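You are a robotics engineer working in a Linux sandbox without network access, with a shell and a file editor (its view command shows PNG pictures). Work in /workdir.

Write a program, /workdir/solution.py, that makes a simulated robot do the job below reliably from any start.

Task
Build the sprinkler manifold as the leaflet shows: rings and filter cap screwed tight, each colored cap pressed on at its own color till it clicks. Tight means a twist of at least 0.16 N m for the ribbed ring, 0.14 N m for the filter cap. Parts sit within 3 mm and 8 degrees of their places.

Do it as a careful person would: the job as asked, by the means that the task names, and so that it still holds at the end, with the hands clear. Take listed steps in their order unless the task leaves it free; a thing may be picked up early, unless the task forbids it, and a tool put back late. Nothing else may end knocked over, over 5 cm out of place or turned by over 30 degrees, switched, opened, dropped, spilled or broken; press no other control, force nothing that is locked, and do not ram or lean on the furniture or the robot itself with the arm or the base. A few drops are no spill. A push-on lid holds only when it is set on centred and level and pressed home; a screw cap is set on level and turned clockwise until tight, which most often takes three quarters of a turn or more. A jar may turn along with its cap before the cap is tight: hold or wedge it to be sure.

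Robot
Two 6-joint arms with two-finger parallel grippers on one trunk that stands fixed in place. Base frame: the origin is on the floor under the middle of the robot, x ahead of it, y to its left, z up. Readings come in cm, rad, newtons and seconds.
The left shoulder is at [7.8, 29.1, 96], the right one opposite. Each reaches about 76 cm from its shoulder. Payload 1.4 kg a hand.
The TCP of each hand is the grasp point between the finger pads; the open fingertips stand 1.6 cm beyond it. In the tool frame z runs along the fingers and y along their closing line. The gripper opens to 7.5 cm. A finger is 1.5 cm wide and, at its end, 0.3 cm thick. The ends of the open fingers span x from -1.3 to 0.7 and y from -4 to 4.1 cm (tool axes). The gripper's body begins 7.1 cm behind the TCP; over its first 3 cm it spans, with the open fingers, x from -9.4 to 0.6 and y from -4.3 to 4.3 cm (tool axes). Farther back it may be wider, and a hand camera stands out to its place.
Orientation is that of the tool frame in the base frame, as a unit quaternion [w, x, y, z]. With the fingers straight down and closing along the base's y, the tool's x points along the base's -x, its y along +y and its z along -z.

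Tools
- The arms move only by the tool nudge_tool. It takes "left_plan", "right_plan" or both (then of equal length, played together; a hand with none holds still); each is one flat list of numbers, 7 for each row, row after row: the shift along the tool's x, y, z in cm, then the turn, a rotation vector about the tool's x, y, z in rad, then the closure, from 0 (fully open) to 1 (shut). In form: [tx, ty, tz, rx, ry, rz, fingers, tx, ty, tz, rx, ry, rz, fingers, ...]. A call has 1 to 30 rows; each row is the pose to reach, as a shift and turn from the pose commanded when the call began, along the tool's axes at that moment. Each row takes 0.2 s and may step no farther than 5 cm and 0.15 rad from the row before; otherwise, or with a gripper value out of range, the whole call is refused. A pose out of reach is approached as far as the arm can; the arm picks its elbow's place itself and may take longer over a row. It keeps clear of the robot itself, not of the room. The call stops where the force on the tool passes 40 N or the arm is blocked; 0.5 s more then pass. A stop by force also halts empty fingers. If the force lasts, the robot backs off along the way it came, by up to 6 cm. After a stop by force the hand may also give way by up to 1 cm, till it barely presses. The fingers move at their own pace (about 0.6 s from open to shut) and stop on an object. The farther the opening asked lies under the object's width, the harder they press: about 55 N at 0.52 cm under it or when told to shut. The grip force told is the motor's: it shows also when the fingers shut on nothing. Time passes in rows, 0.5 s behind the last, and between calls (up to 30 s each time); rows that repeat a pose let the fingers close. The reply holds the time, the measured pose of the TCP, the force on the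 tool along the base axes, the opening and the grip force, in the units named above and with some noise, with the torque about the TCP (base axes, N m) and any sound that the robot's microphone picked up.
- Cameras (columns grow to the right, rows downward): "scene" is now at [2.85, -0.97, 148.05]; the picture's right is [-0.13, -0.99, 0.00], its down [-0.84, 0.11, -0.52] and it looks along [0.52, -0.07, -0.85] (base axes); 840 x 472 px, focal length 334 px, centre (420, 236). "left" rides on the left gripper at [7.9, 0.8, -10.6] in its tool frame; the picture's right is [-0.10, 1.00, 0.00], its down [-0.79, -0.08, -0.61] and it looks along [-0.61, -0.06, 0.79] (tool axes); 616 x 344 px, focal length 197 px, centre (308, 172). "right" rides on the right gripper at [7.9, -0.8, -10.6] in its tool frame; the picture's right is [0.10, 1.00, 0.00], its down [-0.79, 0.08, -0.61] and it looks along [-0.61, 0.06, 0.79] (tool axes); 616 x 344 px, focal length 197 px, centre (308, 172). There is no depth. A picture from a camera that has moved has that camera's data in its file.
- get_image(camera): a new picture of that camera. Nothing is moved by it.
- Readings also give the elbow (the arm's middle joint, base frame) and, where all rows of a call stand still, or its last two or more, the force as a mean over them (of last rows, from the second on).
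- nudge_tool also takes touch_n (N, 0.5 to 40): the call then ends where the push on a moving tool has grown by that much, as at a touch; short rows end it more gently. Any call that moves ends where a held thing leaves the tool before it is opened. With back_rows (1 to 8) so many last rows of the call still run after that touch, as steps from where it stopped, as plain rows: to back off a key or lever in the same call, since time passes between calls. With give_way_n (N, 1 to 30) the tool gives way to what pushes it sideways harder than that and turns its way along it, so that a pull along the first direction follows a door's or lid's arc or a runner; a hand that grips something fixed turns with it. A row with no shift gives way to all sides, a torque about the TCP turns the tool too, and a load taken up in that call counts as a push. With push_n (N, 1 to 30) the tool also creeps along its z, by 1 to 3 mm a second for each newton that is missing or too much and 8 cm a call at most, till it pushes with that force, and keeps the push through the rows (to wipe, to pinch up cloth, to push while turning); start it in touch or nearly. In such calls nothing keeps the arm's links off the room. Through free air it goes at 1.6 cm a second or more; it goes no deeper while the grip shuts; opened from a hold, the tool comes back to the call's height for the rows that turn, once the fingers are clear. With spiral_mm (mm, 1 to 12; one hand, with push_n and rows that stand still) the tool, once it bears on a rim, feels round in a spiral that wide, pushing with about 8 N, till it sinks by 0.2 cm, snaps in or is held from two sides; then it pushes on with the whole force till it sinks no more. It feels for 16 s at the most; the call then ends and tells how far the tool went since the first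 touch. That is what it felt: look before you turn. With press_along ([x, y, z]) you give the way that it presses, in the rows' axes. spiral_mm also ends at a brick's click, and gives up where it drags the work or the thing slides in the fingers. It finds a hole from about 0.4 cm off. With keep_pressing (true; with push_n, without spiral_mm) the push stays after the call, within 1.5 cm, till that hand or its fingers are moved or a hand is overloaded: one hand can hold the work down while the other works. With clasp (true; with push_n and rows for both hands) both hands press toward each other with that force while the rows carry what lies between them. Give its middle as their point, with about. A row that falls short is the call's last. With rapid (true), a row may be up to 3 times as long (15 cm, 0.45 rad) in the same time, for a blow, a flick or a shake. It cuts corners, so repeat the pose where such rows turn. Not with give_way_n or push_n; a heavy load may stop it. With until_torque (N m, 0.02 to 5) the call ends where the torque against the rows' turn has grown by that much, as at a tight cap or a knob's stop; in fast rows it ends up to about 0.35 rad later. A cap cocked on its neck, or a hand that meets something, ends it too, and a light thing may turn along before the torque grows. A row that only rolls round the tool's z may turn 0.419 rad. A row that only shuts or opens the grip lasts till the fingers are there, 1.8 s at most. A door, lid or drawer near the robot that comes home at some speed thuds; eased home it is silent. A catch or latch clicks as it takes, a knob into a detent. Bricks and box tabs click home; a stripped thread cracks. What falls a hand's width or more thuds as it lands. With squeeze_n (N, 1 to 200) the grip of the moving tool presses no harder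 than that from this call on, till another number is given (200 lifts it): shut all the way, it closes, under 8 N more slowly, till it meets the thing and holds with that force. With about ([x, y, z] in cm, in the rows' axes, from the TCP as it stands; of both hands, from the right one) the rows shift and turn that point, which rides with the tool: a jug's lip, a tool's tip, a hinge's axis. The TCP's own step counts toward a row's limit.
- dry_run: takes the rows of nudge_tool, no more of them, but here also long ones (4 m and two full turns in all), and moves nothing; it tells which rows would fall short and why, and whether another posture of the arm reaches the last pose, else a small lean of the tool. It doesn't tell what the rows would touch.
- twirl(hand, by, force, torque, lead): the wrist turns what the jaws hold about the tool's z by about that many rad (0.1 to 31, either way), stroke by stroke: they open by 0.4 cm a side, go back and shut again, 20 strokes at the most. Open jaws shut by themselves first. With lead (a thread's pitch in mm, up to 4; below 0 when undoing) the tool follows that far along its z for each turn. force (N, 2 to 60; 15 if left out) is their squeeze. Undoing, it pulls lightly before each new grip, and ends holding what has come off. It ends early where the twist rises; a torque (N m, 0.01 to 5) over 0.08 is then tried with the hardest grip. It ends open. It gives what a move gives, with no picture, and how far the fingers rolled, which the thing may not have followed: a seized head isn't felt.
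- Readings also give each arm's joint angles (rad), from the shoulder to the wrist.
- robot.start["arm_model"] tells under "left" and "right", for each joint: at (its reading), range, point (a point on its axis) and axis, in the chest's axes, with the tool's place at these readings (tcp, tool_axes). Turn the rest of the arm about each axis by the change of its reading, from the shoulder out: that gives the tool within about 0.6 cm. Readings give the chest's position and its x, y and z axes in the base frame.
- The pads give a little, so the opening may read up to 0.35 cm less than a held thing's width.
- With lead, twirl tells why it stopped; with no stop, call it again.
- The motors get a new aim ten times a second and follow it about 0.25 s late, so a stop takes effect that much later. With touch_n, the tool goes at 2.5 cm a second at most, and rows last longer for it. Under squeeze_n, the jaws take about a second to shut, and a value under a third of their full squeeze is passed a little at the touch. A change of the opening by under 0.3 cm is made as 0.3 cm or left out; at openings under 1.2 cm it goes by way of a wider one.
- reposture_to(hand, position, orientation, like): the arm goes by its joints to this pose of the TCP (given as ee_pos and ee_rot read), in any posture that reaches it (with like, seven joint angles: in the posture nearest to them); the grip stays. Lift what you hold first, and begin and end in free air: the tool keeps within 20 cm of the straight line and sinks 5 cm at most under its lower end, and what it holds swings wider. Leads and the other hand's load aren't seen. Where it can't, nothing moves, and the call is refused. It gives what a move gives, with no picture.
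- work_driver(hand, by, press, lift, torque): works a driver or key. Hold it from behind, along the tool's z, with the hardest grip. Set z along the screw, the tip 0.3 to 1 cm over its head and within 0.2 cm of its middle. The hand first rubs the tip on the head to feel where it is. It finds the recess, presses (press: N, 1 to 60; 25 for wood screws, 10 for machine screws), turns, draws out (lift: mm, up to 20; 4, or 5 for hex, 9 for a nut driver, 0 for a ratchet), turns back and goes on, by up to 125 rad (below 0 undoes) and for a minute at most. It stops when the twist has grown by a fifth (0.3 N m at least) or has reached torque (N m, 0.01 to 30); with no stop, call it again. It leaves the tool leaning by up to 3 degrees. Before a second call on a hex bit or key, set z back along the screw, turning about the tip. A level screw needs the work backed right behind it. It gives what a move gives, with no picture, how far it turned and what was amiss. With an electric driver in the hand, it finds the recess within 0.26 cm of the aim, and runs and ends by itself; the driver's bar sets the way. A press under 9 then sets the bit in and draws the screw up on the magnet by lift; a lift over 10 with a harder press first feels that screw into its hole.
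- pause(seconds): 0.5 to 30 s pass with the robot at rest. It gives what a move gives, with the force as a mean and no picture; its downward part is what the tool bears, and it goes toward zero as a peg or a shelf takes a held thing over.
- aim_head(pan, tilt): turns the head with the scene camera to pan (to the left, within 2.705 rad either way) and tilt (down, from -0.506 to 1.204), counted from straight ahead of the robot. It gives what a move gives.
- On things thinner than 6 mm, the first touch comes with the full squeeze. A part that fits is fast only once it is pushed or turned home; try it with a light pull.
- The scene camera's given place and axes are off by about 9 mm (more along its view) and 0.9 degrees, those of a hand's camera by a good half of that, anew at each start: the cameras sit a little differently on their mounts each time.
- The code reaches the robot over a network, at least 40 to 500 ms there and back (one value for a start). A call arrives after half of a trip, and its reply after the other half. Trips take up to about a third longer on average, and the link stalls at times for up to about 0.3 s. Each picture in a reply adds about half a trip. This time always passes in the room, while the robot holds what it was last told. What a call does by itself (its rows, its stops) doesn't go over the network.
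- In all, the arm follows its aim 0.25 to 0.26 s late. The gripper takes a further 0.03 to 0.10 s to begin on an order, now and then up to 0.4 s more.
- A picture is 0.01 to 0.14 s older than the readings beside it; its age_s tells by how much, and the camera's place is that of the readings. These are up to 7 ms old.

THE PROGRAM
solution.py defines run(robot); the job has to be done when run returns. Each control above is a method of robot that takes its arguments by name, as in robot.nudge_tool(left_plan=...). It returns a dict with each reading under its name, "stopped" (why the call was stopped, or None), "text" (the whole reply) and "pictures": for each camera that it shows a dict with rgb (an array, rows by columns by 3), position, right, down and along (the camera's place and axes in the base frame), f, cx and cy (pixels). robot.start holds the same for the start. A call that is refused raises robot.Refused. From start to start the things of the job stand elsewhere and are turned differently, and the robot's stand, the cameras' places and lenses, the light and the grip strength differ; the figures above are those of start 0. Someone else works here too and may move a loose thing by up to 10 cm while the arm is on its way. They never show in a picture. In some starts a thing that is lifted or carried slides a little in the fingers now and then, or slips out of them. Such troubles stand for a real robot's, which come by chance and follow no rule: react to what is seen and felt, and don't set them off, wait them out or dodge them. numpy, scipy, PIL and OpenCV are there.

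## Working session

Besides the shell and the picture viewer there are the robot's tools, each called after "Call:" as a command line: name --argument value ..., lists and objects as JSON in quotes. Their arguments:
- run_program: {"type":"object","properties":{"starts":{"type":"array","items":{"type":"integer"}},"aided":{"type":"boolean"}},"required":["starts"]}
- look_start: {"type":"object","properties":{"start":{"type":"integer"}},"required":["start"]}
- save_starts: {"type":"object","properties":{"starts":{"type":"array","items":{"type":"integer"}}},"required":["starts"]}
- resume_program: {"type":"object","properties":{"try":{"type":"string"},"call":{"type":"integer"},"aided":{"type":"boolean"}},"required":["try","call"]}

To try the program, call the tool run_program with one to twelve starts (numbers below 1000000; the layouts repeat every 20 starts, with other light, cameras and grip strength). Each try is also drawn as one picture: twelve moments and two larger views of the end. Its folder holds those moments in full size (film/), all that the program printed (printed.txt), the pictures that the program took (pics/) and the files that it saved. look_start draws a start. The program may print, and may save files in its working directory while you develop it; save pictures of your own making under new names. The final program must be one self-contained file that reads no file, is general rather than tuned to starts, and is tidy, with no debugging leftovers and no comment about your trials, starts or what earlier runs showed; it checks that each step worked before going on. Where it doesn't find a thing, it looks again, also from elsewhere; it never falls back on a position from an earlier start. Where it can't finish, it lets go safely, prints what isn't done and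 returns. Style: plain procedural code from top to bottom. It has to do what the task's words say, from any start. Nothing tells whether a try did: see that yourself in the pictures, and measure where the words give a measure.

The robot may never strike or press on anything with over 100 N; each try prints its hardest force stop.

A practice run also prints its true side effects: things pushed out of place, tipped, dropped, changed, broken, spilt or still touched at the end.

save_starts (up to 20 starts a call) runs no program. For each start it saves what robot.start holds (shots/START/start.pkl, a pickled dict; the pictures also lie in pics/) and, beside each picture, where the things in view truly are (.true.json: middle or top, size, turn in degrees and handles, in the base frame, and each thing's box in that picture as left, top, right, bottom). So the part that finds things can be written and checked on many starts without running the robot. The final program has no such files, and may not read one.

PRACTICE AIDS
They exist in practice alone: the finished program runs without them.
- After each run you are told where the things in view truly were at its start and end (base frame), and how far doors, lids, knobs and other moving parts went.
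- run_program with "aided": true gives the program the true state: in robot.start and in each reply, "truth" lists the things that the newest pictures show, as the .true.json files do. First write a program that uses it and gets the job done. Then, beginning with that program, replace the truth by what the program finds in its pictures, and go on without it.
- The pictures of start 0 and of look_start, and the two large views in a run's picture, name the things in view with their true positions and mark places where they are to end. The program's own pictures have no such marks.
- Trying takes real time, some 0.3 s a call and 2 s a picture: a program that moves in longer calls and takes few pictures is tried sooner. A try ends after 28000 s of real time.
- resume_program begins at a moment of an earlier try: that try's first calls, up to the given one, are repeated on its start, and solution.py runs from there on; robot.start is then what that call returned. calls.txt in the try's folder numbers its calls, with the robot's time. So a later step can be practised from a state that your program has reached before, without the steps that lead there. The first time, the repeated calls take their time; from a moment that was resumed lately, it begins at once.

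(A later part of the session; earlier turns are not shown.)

```bash
cd /workdir && cat src/50_handle.py
```

```text
# ---------------------------------------------------------------- taking a part

# How high above a part's foot the fingertips take it, its radius there, and the squeeze.
GRIPS = {"screen": (4.3, 1.25, 30), "diaphragm": (0.55, 0.59, 55), "spring": (0.55, 0.85, 45), "bonnet": (1.15, 1.53, 55),
         "filter cap": (1.0, 2.26, 45), "ring": (0.35, 2.75, 45), "coil": (1.3, 1.33, 55),
         **{name + " cap": (0.35, 0.94, 50) for name in ZONE_COLOURS}}
PAD = np.array([0, 0, 1.05])
TILTS, YAWS = np.arange(-0.2, 1.11, 0.05), np.arange(-1.5, 1.51, 0.1)


def grip_poses(arm, kind, foot):
    """All the ways to hold a part that stands at foot, by tilt and yaw."""
    tilt, yaw = grid(TILTS, YAWS).T
    poses = facing(arm, foot + np.outer(GRIPS[kind][0] + 0.55 * np.cos(tilt) + 0.69 * np.abs(np.sin(tilt)), UP), tilt, yaw)
    return poses @ pose_of(-PAD)


def merits(arm, poses, opening, tubes, rise=2):
    """How good these poses are to work in and to rise from; those out of reach or too close to things get minus infinity."""
    room = np.minimum(joint_room(arm, poses), joint_room(arm, raised(poses, rise)))
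    gap = np.full(len(poses), -1.0)
    if (room > 0).any():
        gap[room > 0] = clearance(poses[room > 0], hand_balls(arm, opening), tubes)
    away = unit((poses[:, :3, 3] - arm.base[:3, 3]) * [1, 1, 0])
    merit = 3 * np.minimum(room, 0.15) + np.minimum(room, 0.45) + 2 * np.minimum(gap, 0.3)
    return np.where(gap > 0, merit - 0.5 * np.arccos(-poses[:, 2, 2].clip(-1, 1)) - 0.3 * (poses[:, :3, 1] * away).sum(1) ** 2, -np.inf)


def jaw_width(kind):
    return 2 * GRIPS[kind][1] + min(2 * GRIPS[kind][1], 1.7)


def misses_at(job, part):
    """The grips that have failed where this part stands."""
    return [miss for miss in job.misses if np.linalg.norm(miss[:2, 3] - part.at[:2]) < 2]


def grip_merits(job, arm, part):
    """All the grips on a loose part, and their merits; it counts against one if it has failed or the board blocks the view."""
    poses, middle = grip_poses(arm, part.kind, part.at), part.at + 0.5 * UP
    merit = merits(arm, poses, jaw_width(part.kind), obstacles(job, part))
    for height, cost in ((0, 0.1), (2, 0.2), (5, 1.0)):
        merit -= cost * (cast(middle, unit(raised(poses @ arm.mount, height)[:, :3, 3] - middle), board_tubes(job), BOARD_BOXES)[0] < 1e3)
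    for miss in misses_at(job, part):
        merit -= 0.25 * (np.linalg.norm(motion_between(miss, poses)[:, 3:], axis=1) < 0.25)
    return poses, merit


def choose_grip(job, arm, part, goal, rise=2):
    """The best grip that serves both where the part stands and at its goal, and its merit."""
    poses, merit = grip_merits(job, arm, part)
    there = merits(arm, grip_poses(arm, part.kind, goal), 2 * GRIPS[part.kind][1] + 0.6, obstacles(job, part), rise)
    merit += there.reshape(len(TILTS), -1).max(1).repeat(len(YAWS))
    return poses[merit.argmax()], merit.max()


def silhouettes(view, around):
    """The picture with all made black that is finely striped, or greyer than the wood around this point."""
    shades, box = tones(view.rgb), np.ones((5, 5))
    wood = np.median(sample(shades, project(view, rim(around, UP, 1.8, 40))[None])[0], axis=0)
    stripes = cv2.morphologyEx(shades[..., 0], cv2.MORPH_CLOSE, box) - cv2.morphologyEx(shades[..., 0], cv2.MORPH_OPEN, box)
    odd = np.clip(np.maximum(stripes / 0.25, (wood[1] - shades[..., 1]) / 0.35) - 0.3, 0, 1)
    odd = cv2.GaussianBlur(cv2.morphologyEx(odd.astype(np.float32), cv2.MORPH_CLOSE, np.ones((3, 3))), (0, 0), 0.7)
    return SimpleNamespace(**{**vars(view), "rgb": (1 - odd[..., None]) * np.float32(WOOD)})


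def part_edges(view, kind, pose, around, outlined):
    """The edges by which a part is measured: those between its colours, or its mere outline."""
    foot, axis = pose[:3, 3], pose[:3, 2]
    own = np.array([tube(foot, axis, HEIGHT[kind], RADIUS[kind], 0, (1, 1, 1))]) if outlined else part_tubes(kind, foot, axis)
    points, normals, steps = clear_edges(view, *outline(view, own, NO_BOXES, 1.5), np.vstack([own, around]), BOARD_BOXES, False)
    keep = np.linalg.norm(steps, axis=1) > (280 if outlined else 0)
    return points[keep], normals[keep], steps[keep]


def fit_part(job, view, kind, pose, prior, reaches):
    """Fits a part, expected with its foot and axis at pose, to the picture; a spring over the table by its outline."""
    around, pivot = board_tubes(job), pose[:3, 3] + pose[:3, 2] * HEIGHT[kind] / 2
    outlined = kind == "spring" and pivot[2] < CUP_FLOOR
    view = mask_tubes(silhouettes(view, pose[:3, 3]), job.walls) if outlined else view

    def shifted(motion):
        return pose_of(pivot + motion[:3], turn(motion[3:])) @ pose_of(-pivot) @ pose

    fit = fit_motion(view, lambda motion: part_edges(view, kind, shifted(motion), around, outlined), pivot, prior, reaches)
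    fit.pose = shifted(fit.motion)
    return fit


def settle(job, arm, pose, tolerance, tries=4):
    """Moves to the pose, and aims off against what the joints' friction leaves."""
    aim = pose
    for _ in range(tries):
        done = move(job, arm, aim)
        miss = (here(arm) - pose)[:3, 3]
        if not done or np.linalg.norm(miss * [1, 1, 0.3]) < tolerance:
            break
        aim = pose_of(-np.clip(0.5 * miss + 0.3 * (pose - aim)[:3, 3], -0.25, 0.25)) @ pose


def downward(arm):
    return (-here(arm)[2, :3]).tolist()


def lower(job, arm, depth, force=4):
    """Goes down in short steps by this much, or till the tool bears on something; tells whether it does."""
    start, height = aimed(arm), here(arm)[2, 3]
    for down in np.linspace(0, depth, int(depth / 0.22) + 2)[1:]:
        if not move(job, arm, raised(start, -down)) or arm.force[2] > force or here(arm)[2, 3] > height - down + 0.5:
            return True
    return False


def held_foot(arm):
    return here(arm) @ arm.held.pose


def is_small(kind):
    """Tells whether a part is too small to tell its distance by its size."""
    return RADIUS[kind] < 1


def measure_held(job, arm, view):
    """Fits the held part to the picture, also as if it had slid down; tells whether it fitted."""
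    kind, tool, foot = arm.held.kind, here(arm)[:3, :3], held_foot(arm)
    sight = unit(foot[:3, 3] - view.C)
    prior = np.zeros((6, 6))
    prior[:3, :3] = np.eye(3) / 0.4 ** 2 + np.outer(sight, sight) * is_small(kind) / 0.15 ** 2
    prior[3:, 3:] = tool @ np.diag(np.array([0.01, 0.03, 0.01]) ** -2) @ tool.T
    fit = fit_part(job, view, kind, foot, prior, (7, 5, 3, 2, 2))
    for slide in np.arange(0.5, HEIGHT[kind] - GRIPS[kind][0] + 0.5, 0.5) if fit.share < 0.6 else ():
        other = fit_part(job, view, kind, raised(foot, -slide), prior, (5, 4, 3, 2, 2))
        fit = other if other.share > max(fit.share + 0.1, 0.55) else fit
    job.note("held", arm, view, kind, fit)
    if fit.share > 0.45:
        arm.held.pose = inv(here(arm)) @ fit.pose
    return fit.share > 0.45


def holds(arm):
    return abs(arm.opening - 2 * GRIPS[arm.held.kind][1] + 0.1) < 0.35


def feel_height(job, arm, kind):
    """Corrects the arm's height by setting the open fingertips lightly on the table, or on the part's brim."""
    floor = max([top for _, top, radius, *_ in SHAPES[kind] if radius > arm.opening / 2 + 0.3], default=0)
    if lower(job, arm, 2, max(arm.force[2], 0) + 4):
        tips = placed(here(arm), np.vstack([finger_corners(arm.opening, side)[:, 0] for side in (-1, 1)]))
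        job.say("touch", kind, (tips[:, 2].min() - floor).round(2), arm.force.round(), arm.trim[2].round(2), np.arccos(-here(arm)[2, 2].clip(-1)).round(2))
        arm.trim[2] += floor - tips[:, 2].min()


def approach(job, arm, part, grip):
    """Brings the open jaws round the part, picture by picture; tells whether they are there."""
    kind, grip, slim = part.kind, pose_of(-part.at) @ grip, GRIPS[part.kind][1] < 1
    arm.closure = 1 - jaw_width(kind) / FULL_OPENING
    if not travel(job, arm, drawn_in(arm, raised(pose_of(part.at) @ grip, 6))):
        return False
    view = look_at_board(job, arm)
    found = locate(view, fixtures(job), kind, part.at)
    if found is None or np.linalg.norm(found - part.at) > 2.5:
        return False
    part.at = found
    for height, doubt in ((2, 0.4), (0, 0.4), (0, 0.2), (0, 0.2), (None, 0.2)):
        prior = spread((doubt, doubt, 0.02 if slim else 0.4 * doubt), 0.002)
        fit = fit_part(job, view, kind, pose_of(part.at), prior, (7, 4, 3, 2, 2))
        job.note("table", arm, view, kind, fit)
        if fit.share > 0.22:
            part.at = fit.pose[:3, 3] * [1, 1, 0]
            arm.trim[2] -= fit.pose[2, 3]
        elif fit.expected > 30:
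            return False
        goal = pose_of(part.at) @ grip
        miss = np.linalg.norm((here(arm) - goal)[:3, 3])
        if miss < 0.17 or height is None:
            return miss < 0.45
        if height and slim:
            settle(job, arm, raised(goal, height), 0.15, 2)
            move(job, arm, raised(aimed(arm), 0.3 - height))
            feel_height(job, arm, kind)
        settle(job, arm, raised(goal, height), 0.08)
        view = hand_view(job, arm)


def pick(job, arm, part, grip):
    """Takes the part from the table with this grip and lifts it; tells whether it is in the hand."""
    if not approach(job, arm, part, grip):
        return False
    arm.held = SimpleNamespace(kind=part.kind, pose=inv(here(arm)) @ pose_of(part.at))
    arm.held.pose[1, 3] = 0
    set_jaws(job, arm, 0, squeeze_n=GRIPS[part.kind][2], hold=4)
    if not holds(arm):
        let_go(job, arm, 0.8)
        return False
    job.loose = [other for other in job.loose if other is not part]
    move(job, arm, raised(here(arm), 2))
    measure_held(job, arm, hand_view(job, arm))
    return holds(arm)


def plan_rake(job, arm, part):
    """The best way to draw a far part into reach: its merit, the pose with a shut fingertip over an edge, and the pull."""
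    away, tubes = unit((part.at - arm.base[:3, 3]) * [1, 1, 0]), obstacles(job, part)
    _, top, radius, hole, _ = [piece for piece in SHAPES[part.kind] if piece[2] > 0.5][-1]
    tilt, roll = grid(np.arange(0.7, 1.16, 0.05), [-np.pi / 2, np.pi / 2]).T
    tips = np.tile(part.at + (0.6 + (-hole if hole > 1.2 else radius)) * away + top * UP, (len(tilt), 1))
    poses, plans = facing(arm, tips, tilt, 0.0, roll) @ pose_of([0, 0, -FINGER[0, 0]]), [(-np.inf, None, None)]
    for angle in (0, -0.5, 0.5):
        merit = merits(arm, poses, 0, tubes) - tilt - abs(angle) / 2
        for length in range(1, 10):
            pull = -length * spin(UP, angle) @ away
            merit = np.minimum(merit, merits(arm, pose_of(pull) @ poses, 0, tubes) - tilt)
            if merit.max() == -np.inf or room_at(job, part.at + pull, part) < RADIUS[part.kind] + 0.5:
                break
            grip = merits(arm, grip_poses(arm, part.kind, part.at + 0.75 * pull), jaw_width(part.kind), tubes).max()
            plans.append((merit.max() + np.clip(grip, -1, 1) + 0.1 * min(length, 4) - 0.01 * length, poses[merit.argmax()], pull))
    return max(plans, key=lambda plan: plan[0])


def rake(job, arm, part, pose, pull):
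    """Draws the part over the table under a fingertip; tells whether it was where expected."""
    arm.closure, pose = 1.0, pose_of(-part.at) @ pose
    if not travel(job, arm, drawn_in(arm, raised(pose_of(part.at) @ pose, 4), 3)):
        return False
    for height in (1.5, 0.6):
        found = locate(look_at_board(job, arm), fixtures(job), part.kind, part.at)
        job.say("rake", found, here(arm)[:3, 3])
        if found is None or np.linalg.norm(found - part.at) > 2.5:
            return False
        part.at = found
        settle(job, arm, raised(pose_of(part.at) @ pose, height), 0.15, 2)
    stroke = pose_of(np.outer(np.r_[np.zeros(8), np.linspace(0, 1, 16)], pull)) @ aimed(arm)
    send(job, arm, joints_for(arm, stroke), push_n=1, press_along=downward(arm))
    job.say("raked", here(arm)[:3, 3], stroke[0, :3, 3], arm.force)
    move(job, arm, raised(aimed(arm), 5))
    part.at = part.at + (here(arm) - stroke[0])[:3, 3] * [1, 1, 0]
    return True


# ---------------------------------------------------------------- putting a part in its place

HOVER = 0.3


def carrying_poses(arm, foot):
    """The tool's poses, all around, at which the held part stands upright at foot."""
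    axis = arm.held.pose[:3, 2]
    level = pose_of(arm.held.pose[:3, 3], np.array([unit(cross(Y_AXIS, axis)), unit(cross(axis, cross(Y_AXIS, axis))), axis]).T)
    return pose_of(foot, spin(UP, np.arange(0, 2 * np.pi, 0.05))) @ inv(level)


def carrying_pose(arm, foot):
    """Of those poses, the one nearest to the present one."""
    now = held_foot(arm)
    upright = turn(cross(now[:3, 2], UP)) @ now[:3, :3]
    return pose_of(foot, upright) @ inv(arm.held.pose)


def best_carrying(job, arm, foot, rise):
    """Of those poses, the one with the highest merit, and that merit."""
    poses = carrying_poses(arm, foot)
    merit = merits(arm, poses, arm.opening + 0.6, obstacles(job), rise)
    return poses[merit.argmax() if merit.max() > -np.inf else joint_room(arm, raised(poses, rise)).argmax()], merit.max()


def carry(job, arm, foot, rise):
    """Brings the held part to this height above foot, from the best side; tells whether it got there."""
    goal = raised(best_carrying(job, arm, foot, rise)[0], rise)
    return any(arm.opening > 0.5 and travel(job, arm, goal) for _ in range(2))


def let_go(job, arm, gap=0.5, rise=3):
    arm.closure = 1 - min(arm.opening + 2 * gap, FULL_OPENING) / FULL_OPENING
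    send(job, arm, [arm.aim, arm.aim, arm.q], hold=2)
    move(job, arm, raised(here(arm), rise))
    arm.held = None


def set_down(job, arm, spot):
    """Stands the held part on the table; tells whether it got there."""
    carry(job, arm, spot, 2)
    arrived = arm.opening > 0.5
    if arrived:
        measure_held(job, arm, hand_view(job, arm))
        move(job, arm, carrying_pose(arm, spot + 0.5 * UP))
        lower(job, arm, 1.8, 3)
        job.note("down", arm)
        job.loose.insert(0, SimpleNamespace(kind=arm.held.kind, at=held_foot(arm)[:3, 3] * [1, 1, 0]))
    let_go(job, arm)
    return arrived


def look_at_board(job, arm, learn=False):
    """Corrects the arm's place by a picture of the board; gives the picture as then placed."""
    picture = take_picture(job, arm)
    view = placed_view(arm, picture)
    if arm.held:
        view = mask_tubes(view, part_tubes(arm.held.kind, *held_foot(arm)[:3, [3, 2]].T), 7)
    sight_board(job, arm, view, learn)
    return placed_view(arm, picture)


def hover(job, arm, step, height):
    """Brings the held part over its place, with its foot at this height; tells whether it is there."""
    if not carry(job, arm, step.at, step.rise):
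        return False
    view, target = look_at_board(job, arm, learn=True), np.r_[step.at[:2], height]
    measured = step.kind != "spring" and measure_held(job, arm, view)
    if not holds(arm) or not (measured or is_small(step.kind)):
        return False
    if step.clear > step.entry:
        settle(job, arm, carrying_pose(arm, np.r_[step.at[:2], step.clear + 0.4]), 0.1, 2)
    settle(job, arm, carrying_pose(arm, target), 0.04, 2)
    look_at_board(job, arm)
    settle(job, arm, carrying_pose(arm, target), 0.04)
    return holds(arm) and np.linalg.norm(held_foot(arm)[:3, 3] - target) < 0.5


def feel_round(job, arm, width):
    send(job, arm, [arm.aim], push_n=6, spiral_mm=width, press_along=downward(arm))


def aim_anew(job, arm, step, view, attempt):
    """Measures the held part where it rests on the rim, lifts it, and aims again, a little aside each time."""
    if step.kind != "spring":
        measure_held(job, arm, view)
    foot = held_foot(arm)
    sight, drop = foot[:3, 3] - view.C, step.entry - foot[2, 3]
    if abs(drop) < 0.5:
        arm.held.pose = inv(here(arm)) @ pose_of(sight * drop / min(sight[2], -0.5 * np.linalg.norm(sight))) @ foot
    job.say("anew", round(drop, 2), held_foot(arm)[:3, 3] - step.at)
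    move(job, arm, raised(here(arm), max(drop, 0) + 0.6))
    if not arm.aim_known:
        renew_aim(job, arm)
    aside = 0.1 * np.sqrt(attempt) * spin(UP, 2.4 * attempt) @ X_AXIS
    target = np.r_[step.at[:2], step.entry + HOVER] + aside
    settle(job, arm, carrying_pose(arm, target), 0.04, 1)
    look_at_board(job, arm)
    settle(job, arm, carrying_pose(arm, target), 0.04)


def insert(job, arm, step):
    """Lowers the held part into its place; a short one feels round for the way when it bears early. Tells whether it is in."""
    if not hover(job, arm, step, step.entry + HOVER):
        return False
    inside, short = min((step.at[2] + step.entry) / 2 + 0.05, step.at[2] + 0.8), HEIGHT[step.kind] < 4
    for attempt in range(3 if short else 9):
        job.note("above", arm, at=step.at)
        bears = lower(job, arm, HOVER + 0.8, 5 if short else 3.5) and held_foot(arm)[2, 3] > (inside if short else step.entry - 0.4)
        if bears and short:
            feel_round(job, arm, 4 + attempt)
        if step.at[2] + 1.2 < held_foot(arm)[2, 3] < step.entry - 0.35:
            move(job, arm, raised(aimed(arm), step.at[2] + 0.5 - held_foot(arm)[2, 3]), step=0.5, touch_n=14)
        if arm.force[2] < 5 and (short or not bears):
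            lower(job, arm, max(held_foot(arm)[2, 3] - step.at[2], 0) + 0.7, 5)
        view = look_at_board(job, arm)
        job.note("seen", arm, view, step.kind, at=step.at)
        if not holds(arm):
            break
        if held_foot(arm)[2, 3] < inside and np.linalg.norm(held_foot(arm)[:2, 3] - step.at[:2]) < 1:
            return True
        aim_anew(job, arm, step, view, attempt)
    return False


def put_in(job, arm, step):
    if not insert(job, arm, step):
        return False
    let_go(job, arm, 0.25)
    return True


# ---------------------------------------------------------------- screwing and pressing

TIGHT, SCREWING_SQUEEZE, HARDEST_PRESS = 0.33, 22, 34


def stroke_range(job, arm, kind, foot):
    """The longest run of grips, at one tilt, round a part on the board; from its anticlockwise end on."""
    poses = grip_poses(arm, kind, foot)
    good = (merits(arm, poses, 2 * GRIPS[kind][1] + 1.2, obstacles(job)) > -np.inf) & (joint_room(arm, poses) > 0.08)
    poses, good = poses.reshape(len(TILTS), len(YAWS), 4, 4)[:, ::-1], good.reshape(len(TILTS), -1)[:, ::-1]
    runs = [(k, run[row[run]]) for k, row in enumerate(good) for run in np.split(np.arange(len(row)), np.flatnonzero(~row))]
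    k, run = max(runs, key=lambda r: min(len(r[1]), 21) - 20 * abs(TILTS[r[0]]) - 100 * (len(r[1]) < 6))
    spare = max(len(run) - 21, 0) // 2
    return poses[k, run[spare:len(run) - spare]]


def turned(pose, centre, angles):
    """The pose, turned about the upright line through centre."""
    return pose_of(centre, spin(UP, angles)) @ pose_of(-centre) @ pose


def start_thread(job, arm, step):
    """Sets the held part on its thread and gives it a first turn; gives that angle, or 0 if it does not sit."""
    if not hover(job, arm, step, step.entry + 0.6):
        return 0
    for width in (3, 4, None):
        lower(job, arm, 2)
        job.note("landed", arm, look_at_board(job, arm), step.kind, at=step.at)
        if held_foot(arm)[2, 3] < step.entry + (0.2 if width == 3 else 0.3):
            break
        if width is None:
            return 0
        feel_round(job, arm, width)
    first = turned(aimed(arm), held_foot(arm)[:3, 3], np.linspace(0, -0.6, 13))
    count = max(np.argmin(np.r_[merits(arm, first, arm.opening, obstacles(job)) > -np.inf, False]), 2)
    play(job, arm, joints_for(arm, raised(first, -np.linspace(0, 0.08, 13))[:count]))
    if arm.force[2] < 3:
        lower(job, arm, 0.4, 3)
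    job.note("started", arm, at=step.at)
    return 0.05 * count


def screw_on(job, arm, step):
    """Turns the held part clockwise onto its thread, in strokes, until it is tight; tells whether it is."""
    total, width = start_thread(job, arm, step), 2 * GRIPS[step.kind][1] + 1.0
    if not total:
        return False
    arm.held = None
    set_jaws(job, arm, width, hold=3)
    poses = stroke_range(job, arm, step.kind, np.r_[step.at[:2], step.entry])
    at, twist = len(poses) // 2, 0
    travel(job, arm, raised(poses[at], 0.5))
    look_at_board(job, arm)
    while total < 25 and twist < TIGHT:
        stroke = raised(poses, -min(THREAD_LEAD * total / (2 * np.pi), step.entry - step.at[2]))
        play(job, arm, np.vstack([arm.aim, joints_for(arm, stroke[at::-1])]))
        set_jaws(job, arm, 0, squeeze_n=SCREWING_SQUEEZE, hold=4)
        if abs(arm.opening - width + 1.1) > 0.5:
            break
        play(job, arm, joints_for(arm, raised(stroke, -np.linspace(0.03, 0.12, len(stroke)))), until_torque=TIGHT)
        at, twist = np.abs(motion_between(stroke, aimed(arm))[:, 5]).argmin(), arm.moment[2]
        total += 0.1 * at + 0.05
        if at < len(stroke) - 2:
            send(job, arm, joints_for(arm, turned(aimed(arm), step.at, np.array([-0.035, -0.07]))))
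            twist = max(twist, arm.moment[2])
        job.say("stroke", round(total, 1), at, len(stroke), round(twist, 2), arm.opening, arm.force.round())
        set_jaws(job, arm, width, hold=3)
    let_go(job, arm, max(width - arm.opening, 0) / 2)
    return twist >= TIGHT


def clicked(job):
    return any(sound.startswith(("snap", "click")) for sound in job.sounds)


def press(job, arm, hardest):
    """Bears down harder and harder until there is a click."""
    for _ in range(16):
        if clicked(job) or arm.force[2] > hardest or not move(job, arm, raised(aimed(arm), -0.15)):
            break
        job.say("press", here(arm)[:3, 3], arm.force.round(), job.sounds)
    move(job, arm, here(arm))


def press_on(job, arm, step):
    """Sets the held cap on its stem and presses it home, at last with shut fingertips; tells whether it clicked."""
    job.sounds = []
    if not insert(job, arm, step):
        return False
    press(job, arm, 22)
    let_go(job, arm)
    if not clicked(job):
        set_jaws(job, arm, 0, hold=4)
        over = pose_of(step.at + (HEIGHT[step.kind] + 0.7) * UP, here(arm)[:3, :3]) @ pose_of([0, 0, -FINGER[0, 0]])
        look_at_board(job, arm)
        settle(job, arm, over, 0.08)
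        press(job, arm, HARDEST_PRESS)
        move(job, arm, raised(here(arm), 3))
    return clicked(job)
```

```bash
cd /workdir && cat src/60_main.py
```

```text
# ---------------------------------------------------------------- getting to know the place

def begin(robot):
    head = make_view(robot.start["pictures"]["scene"])
    given = pose_of(head.C, head.R)
    find_board(head)
    board = given @ inv(pose_of(head.C, head.R))
    room = inv(pose_of(board[:3, 3], spin(UP, turn_of(board[:3, :3])[2])))
    arms = {name: make_arm(name, robot.start, room) for name in SIDES}
    job = SimpleNamespace(robot=robot, arms=arms, head=pose_of(head.C, head.R), built=[], loose=[], walls=[], misses=[], sounds=[])
    job.room, job.note, job.say, job.event = room, *[lambda *a, **k: None] * 3
    return job


def head_view(job):
    for arm in job.arms.values():
        park(job, arm)
    view = make_view(job.robot.get_image(camera="scene")["pictures"]["scene"])
    view.C, view.R = job.head[:3, 3], job.head[:3, :3]
    fit_camera(view, board_tubes(job), np.zeros(3), spread(1.0, 0.01), (3, 2, 2))
    return view


def learn_arm(job, arm):
    """Looks at the board from several sides to learn how the arm and its camera truly stand."""
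    target, mounts = np.array([0, 4.0 * SIDES[arm.name], 3]), []
    take_over(job, arm)
    for back, height, tilt, yaw, opening in ((14, 22, 0.3, 0, 7.5), (16, 19, 0.5, 0.45, 5), (16, 19, 0.5, -0.45, 3),
                                             (3, 16, 0.15, 0, 6), (24, 15, 0.65, 0, 4), (0, 17, 0.6, 0.1, 2)):
        pose = facing(arm, target * [1, 1, 0] + height * UP, tilt, yaw)
        pose[:3, 3] -= back * unit(-pose[:3, 0] * [1, 1, 0])
        arm.closure = 1 - opening / FULL_OPENING
        travel(job, arm, drawn_in(arm, drawn_in(arm, pose)))
        picture = take_picture(job, arm)
        mounts.append(fit_mount(arm, picture))
        best = sorted(mounts, key=lambda m: -m[1].count)[:4]
        arm.mount = moved(arm.given_mount, np.median([motion_between(arm.given_mount, m[0]) for m in best], axis=0))
        sight_board(job, arm, placed_view(arm, picture))
    job.say("learned", arm.name, len(arm.sightings), np.degrees(arm.errors[6:12]).round(1), [m[1].count for m in mounts])


def take_over(job, arm):
    """Clears the way for this arm."""
    for other in job.arms.values():
        if other is not arm:
            park(job, other)


def is_bare(bare, places):
    cells = np.rint((places[..., :2] - [TABLE_X[0], TABLE_Y[0]]) / CELL).astype(int)
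    return bare[cells[..., 0].clip(0, len(TABLE_X) - 1), cells[..., 1].clip(0, len(TABLE_Y) - 1)]


def survey(job):
    """Brings the bare cells of the table and the list of loose parts up to date by a picture of the head; gives that."""
    view, tubes = head_view(job), board_tubes(job)
    _, wood, job.bare = survey_table(table_mask(view, tubes))
    surroundings = cv2.morphologyEx(np.uint8(~wood_like(view.rgb, wood)), cv2.MORPH_OPEN, np.ones((33, 33)))
    table = SimpleNamespace(**{**vars(view), "hidden": cv2.dilate(surroundings, np.ones((5, 5)))})
    front = TABLE_X[np.argmax(job.bare.mean(1) > 0.5)]
    found = [match for match in detect(table, tubes) if front + 0.5 < match.at[0] < 34 and abs(match.at[1]) < 64]
    hidden = [part for part in job.loose if is_bare(job.bare, part.at + rim(0, UP, 0.5 * RADIUS[part.kind])).mean() < 0.7]
    job.loose = found
    job.loose = found + [part for part in hidden if room_at(job, part.at) > RADIUS[part.kind]]
    job.say("stock", [(p.kind, *p.at[:2].round().astype(int).tolist()) for p in job.loose])
    return view


def leaflet_wall(job):
    """The leaflet as a row of leaning posts, on the line behind the board at which the bare table ends."""
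    x, y, slope = grid(np.arange(12, 34, 0.5), np.arange(-20, 21), np.arange(-0.3, 0.31, 0.04)).T[:, :, None]
    along = np.arange(-21, 22, 1.5)
    lines = np.stack([x + slope * along, y + along], -1)
    scores = is_bare(job.bare, lines - [1.2, 0]).mean(1) - is_bare(job.bare, lines).mean(1)
    return [tube((x + 1, y, 0), unit(UP + 0.5 * X_AXIS), 30, 1.2, 0, WHITE) for x, y in lines[scores.argmax()]]


def zone_names(view):
    """The colours of the labels in front of the valves."""
    labels = [grid([-9.3, -8.1], y + np.arange(-2.7, 2.8, 0.3), [PLATE_TOP]) for y in VALVE_Y]
    seen = tones(np.median(sample(view.rgb, project(view, labels)), axis=1))
    return min(permutations(ZONE_COLOURS), key=lambda names: np.linalg.norm(seen - tones(np.array([ZONE_COLOURS[n] for n in names]))))


def leaflet_steps(zones):
    """Each part with how it is fitted, the place of its foot, the height at which it goes in, and that which clears all."""
    def step(kind, fit, x, y, seat, entry, clear=None):
        return SimpleNamespace(kind=kind, fit=fit, at=np.array([x, y, seat]), entry=entry, clear=clear or entry,
                               rise=(clear or entry) - seat + 1.2)

    steps = [step("screen", put_in, CUP_X, FILTER_Y, 2.3, 6.14)]
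    steps += [step("diaphragm", put_in, CUP_X, y, CUP_FLOOR, CUP_TOP - 0.1) for y in VALVE_Y]
    steps += [step("spring", put_in, CUP_X, y, CUP_FLOOR + 0.3, CUP_FLOOR + 1.53) for y in VALVE_Y]
    steps += [step("bonnet", put_in, CUP_X, y, CUP_TOP - 0.46, CUP_TOP, CUP_FLOOR + 1.9) for y in VALVE_Y]
    steps += [step("filter cap", screw_on, CUP_X, FILTER_Y, 5.3, 6.1, 8.0)]
    steps += [step("ring", screw_on, CUP_X, y, 5.45, 6.1, 8.2) for y in VALVE_Y]
    steps += [step("coil", put_in, STEM_X, y, STEM_FOOT, STEM_TOP) for y in VALVE_Y]
    steps += [step(name + " cap", press_on, STEM_X, y, 7.85, STEM_TOP) for name, y in zip(zones, VALVE_Y)]
    return steps


# ---------------------------------------------------------------- fetching a part

def candidates(job, kind):
    """The plainest loose parts of this kind, as many as there can be, but for those that close looks have not borne out."""
    parts = [part for part in job.loose if part.kind == kind and len(misses_at(job, part)) < 5]
    return parts[:COUNTS[kind] - sum(part.kind == kind for part in job.built)]


def look_at_spot(job, spot):
    """A picture of this place on the table from the nearer hand; None if that has no room to take one."""
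    arm = min(job.arms.values(), key=lambda arm: distance_from(arm, spot))
    poses = facing(arm, np.tile(spot, (len(TILTS), 1)), TILTS) @ pose_of([3, 0, -16])
    good = (joint_room(arm, poses) > 0.1) & (clearance(poses, hand_balls(arm, FULL_OPENING), obstacles(job)) > 2)
    if not good.any():
        return None
    take_over(job, arm)
    arm.closure = 0.0
    travel(job, arm, poses[good.argmax()])
    return look_at_board(job, arm)


def search(job, kind):
    """Looks for a part with the head, and then with the hands from place to place over the table."""
    survey(job)
    for spot in sorted(grid([-15, 0, 15], [-44, -22, 0, 22, 44], [0]), key=lambda spot: (abs(spot[1]), -spot[0])):
        view = None if candidates(job, kind) else look_at_spot(job, spot)
        for match in detect(view, fixtures(job), spot, 16) if view else ():
            if match.kind == kind and (match.share > 0.7 or room_at(job, match.at) > RADIUS[kind]):
                job.say("sought", kind, match.at, match.share)
                job.loose = [match] + [part for part in job.loose if np.linalg.norm(part.at - match.at) > 2]
    return candidates(job, kind)


def free_spots(job, giver, taker, spare):
    """Bare places on the table, those nearest to both arms and farthest from other things first."""
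    spots = grid(TABLE_X[::6], TABLE_Y[::6], [0])
    room = np.minimum(cv2.distanceTransform(np.uint8(job.bare), cv2.DIST_L2, 5)[::6, ::6].ravel() * CELL, room_at(job, spots, spare))
    cost = np.maximum(distance_from(giver, spots) - 55, 0) / 2 + np.abs(distance_from(taker, spots) - 42) / 2 - 3 * np.minimum(room, 6)
    return [spots[k] for k in np.argsort(cost)[:40:4] if room[k] > 2.8]


def grip_merit(job, arm, part):
    return grip_merits(job, arm, part)[1].max()


def ease_at(job, arm, step):
    return merits(arm, grip_poses(arm, step.kind, step.at), 2 * GRIPS[step.kind][1] + 0.6, obstacles(job), step.rise).max()


def recover(job, arm):
    """After a failed move: stands what the hand still holds on the table, and looks where all things are now."""
    job.say("recover", arm.opening, arm.held and holds(arm))
    if arm.held and arm.opening > 0.5:
        move(job, arm, raised(here(arm), 1))
        set_down(job, arm, max(free_spots(job, arm, arm, None), key=lambda spot: best_carrying(job, arm, spot, 2)[1]))
    arm.held = None
    survey(job)


def take(job, arm, part, grip):
    take_over(job, arm)
    job.say("take", part.kind, arm.name, part.at, round(np.arccos(min(1, -grip[2, 2])), 2))
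    if pick(job, arm, part, grip):
        return True
    job.misses.append(grip)
    recover(job, arm)
    return False


def rake_nearer(job, parts):
    """Rakes one of these parts nearer; tells whether there was a way to."""
    plans = [(*plan_rake(job, arm, part), arm, part) for part in parts for arm in job.arms.values()
             if 62 < distance_from(arm, part.at) < 82]
    merit, pose, pull, arm, part = max(plans, key=lambda plan: plan[0], default=[-np.inf] * 5)
    if merit > -np.inf:
        job.say("plan rake", merit, arm.name, part.at, pull)
        take_over(job, arm)
        if not rake(job, arm, part, pose, pull):
            job.misses.append(pose_of(part.at))
        survey(job)
    return merit > -np.inf


def bring_nearer(job, parts, taker):
    """Moves one of these parts to where the taker can grip it well."""
    merit, arm, part = max(((grip_merit(job, arm, part), arm, part) for part in parts for arm in job.arms.values()),
                           key=lambda option: option[0])
    if merit < 0.75 + 0.2 * len(misses_at(job, part)) and min(distance_from(a, part.at) for a in job.arms.values()) > 62 and rake_nearer(job, parts):
        return
    options = [(*choose_grip(job, arm, part, spot), spot) for spot in free_spots(job, arm, taker, part)[:4]]
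    grip, merit, spot = max(options, key=lambda option: option[1], default=(None, -np.inf, None))
    job.say("stage", part.kind, spot, merit)
    if merit == -np.inf:
        job.misses.append(pose_of(part.at))
    elif take(job, arm, part, grip) and not set_down(job, arm, spot):
        recover(job, arm)


def fetch(job, step):
    """Gets a part for this step into a hand, in a grip that suits its place; gives that arm, or None."""
    ease = {name: ease_at(job, arm, step) for name, arm in job.arms.items()}
    taker, moves = job.arms[max(ease, key=ease.get)], 0
    for _ in range(10):
        parts = candidates(job, step.kind) or search(job, step.kind)
        if not parts:
            break
        options = [(*choose_grip(job, arm, part, step.at, step.rise), arm, part) for part in parts for arm in job.arms.values()
                   if ease[arm.name] > ease[taker.name] - 0.2]
        grip, merit, arm, part = max(options, key=lambda option: option[1])
        if merit < 2 * ease[taker.name] - (0.3 if step.kind == "spring" else 0.5) - 0.3 * moves:
            bring_nearer(job, parts, taker)
            moves += 1
        elif take(job, arm, part, grip):
            return arm
    return None


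def clear_behind(job, steps):
    """Brings forward the parts to which the growing manifold would bar the way."""
    for k, step in {step.kind: (k, step) for k, step in enumerate(steps)}.values():
        later = SimpleNamespace(**{**vars(job), "built": steps[:k]})
        for part in candidates(job, step.kind):
            now, then = (max(grip_merit(state, arm, part) for arm in job.arms.values()) for state in (job, later))
            if then < min(now - 0.15, 0.9):
                bring_nearer(job, [part], max(job.arms.values(), key=lambda arm: ease_at(job, arm, step)))


# ---------------------------------------------------------------- the job

def likeness(job, view, kind, foot):
    """Where a part at this place would change the picture, the share that looks more like it than like the place without it."""
    pixels = project(view, foot + HEIGHT[kind] / 2 * UP) + grid(*[np.arange(-45, 46, 1.5)] * 2)
    pixels, tubes = pixels[in_sight(view, pixels)], board_tubes(job)
    bare, full = (tones(cast(view.C, rays(view, pixels), t, BOARD_BOXES)[1]) for t in (tubes, np.vstack([tubes, part_tubes(kind, foot)])))
    seen, change = tones(sample(view.rgb, pixels[None])[0]), np.linalg.norm(full - bare, axis=1)
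    seen -= np.median((seen - bare)[change == 0], axis=0)
    return (np.linalg.norm(seen - full, axis=1) < np.linalg.norm(seen - bare, axis=1))[change > 0.7].mean()


def in_place(job, arm, step):
    """Tells whether a new picture shows the part in its place, and if so enters it as built."""
    for _ in range(2):
        view = look_at_board(job, arm)
        fit = fit_part(job, view, step.kind, pose_of(step.at), spread((0.2, 0.2, 0.03), 0.002), (3, 2, 2))
        job.note("placed", arm, view, step.kind, fit)
        job.say("likeness", round(likeness(job, view, step.kind, step.at), 2))
        if likeness(job, view, step.kind, step.at) > 0.55:
            job.built.append(SimpleNamespace(kind=step.kind, at=fit.pose[:3, 3] if step.kind == "diaphragm" else step.at))
            return True
        move(job, arm, drawn_in(arm, raised(aimed(arm), 3)))
    return False


def do_step(job, step):
    for part in job.built:
        if step.kind == "spring" and part.kind == "diaphragm" and np.linalg.norm(part.at - step.at) < 1:
            step.at[:2] = part.at[:2]
    for _ in range(4):
        arm = fetch(job, step)
        if arm is None:
            break
        if step.fit(job, arm, step) and in_place(job, arm, step):
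            return True
        recover(job, arm)
    return False


def run(robot):
    job = begin(robot)
    steps = leaflet_steps(zone_names(survey(job)))
    job.walls = leaflet_wall(job)
    for arm in job.arms.values():
        learn_arm(job, arm)
    clear_behind(job, steps)
    while steps and do_step(job, steps[0]):
        steps.pop(0)
    for arm in job.arms.values():
        park(job, arm)
    print("Not done: " + ", ".join(step.kind for step in steps) if steps else "The manifold is built.")
```

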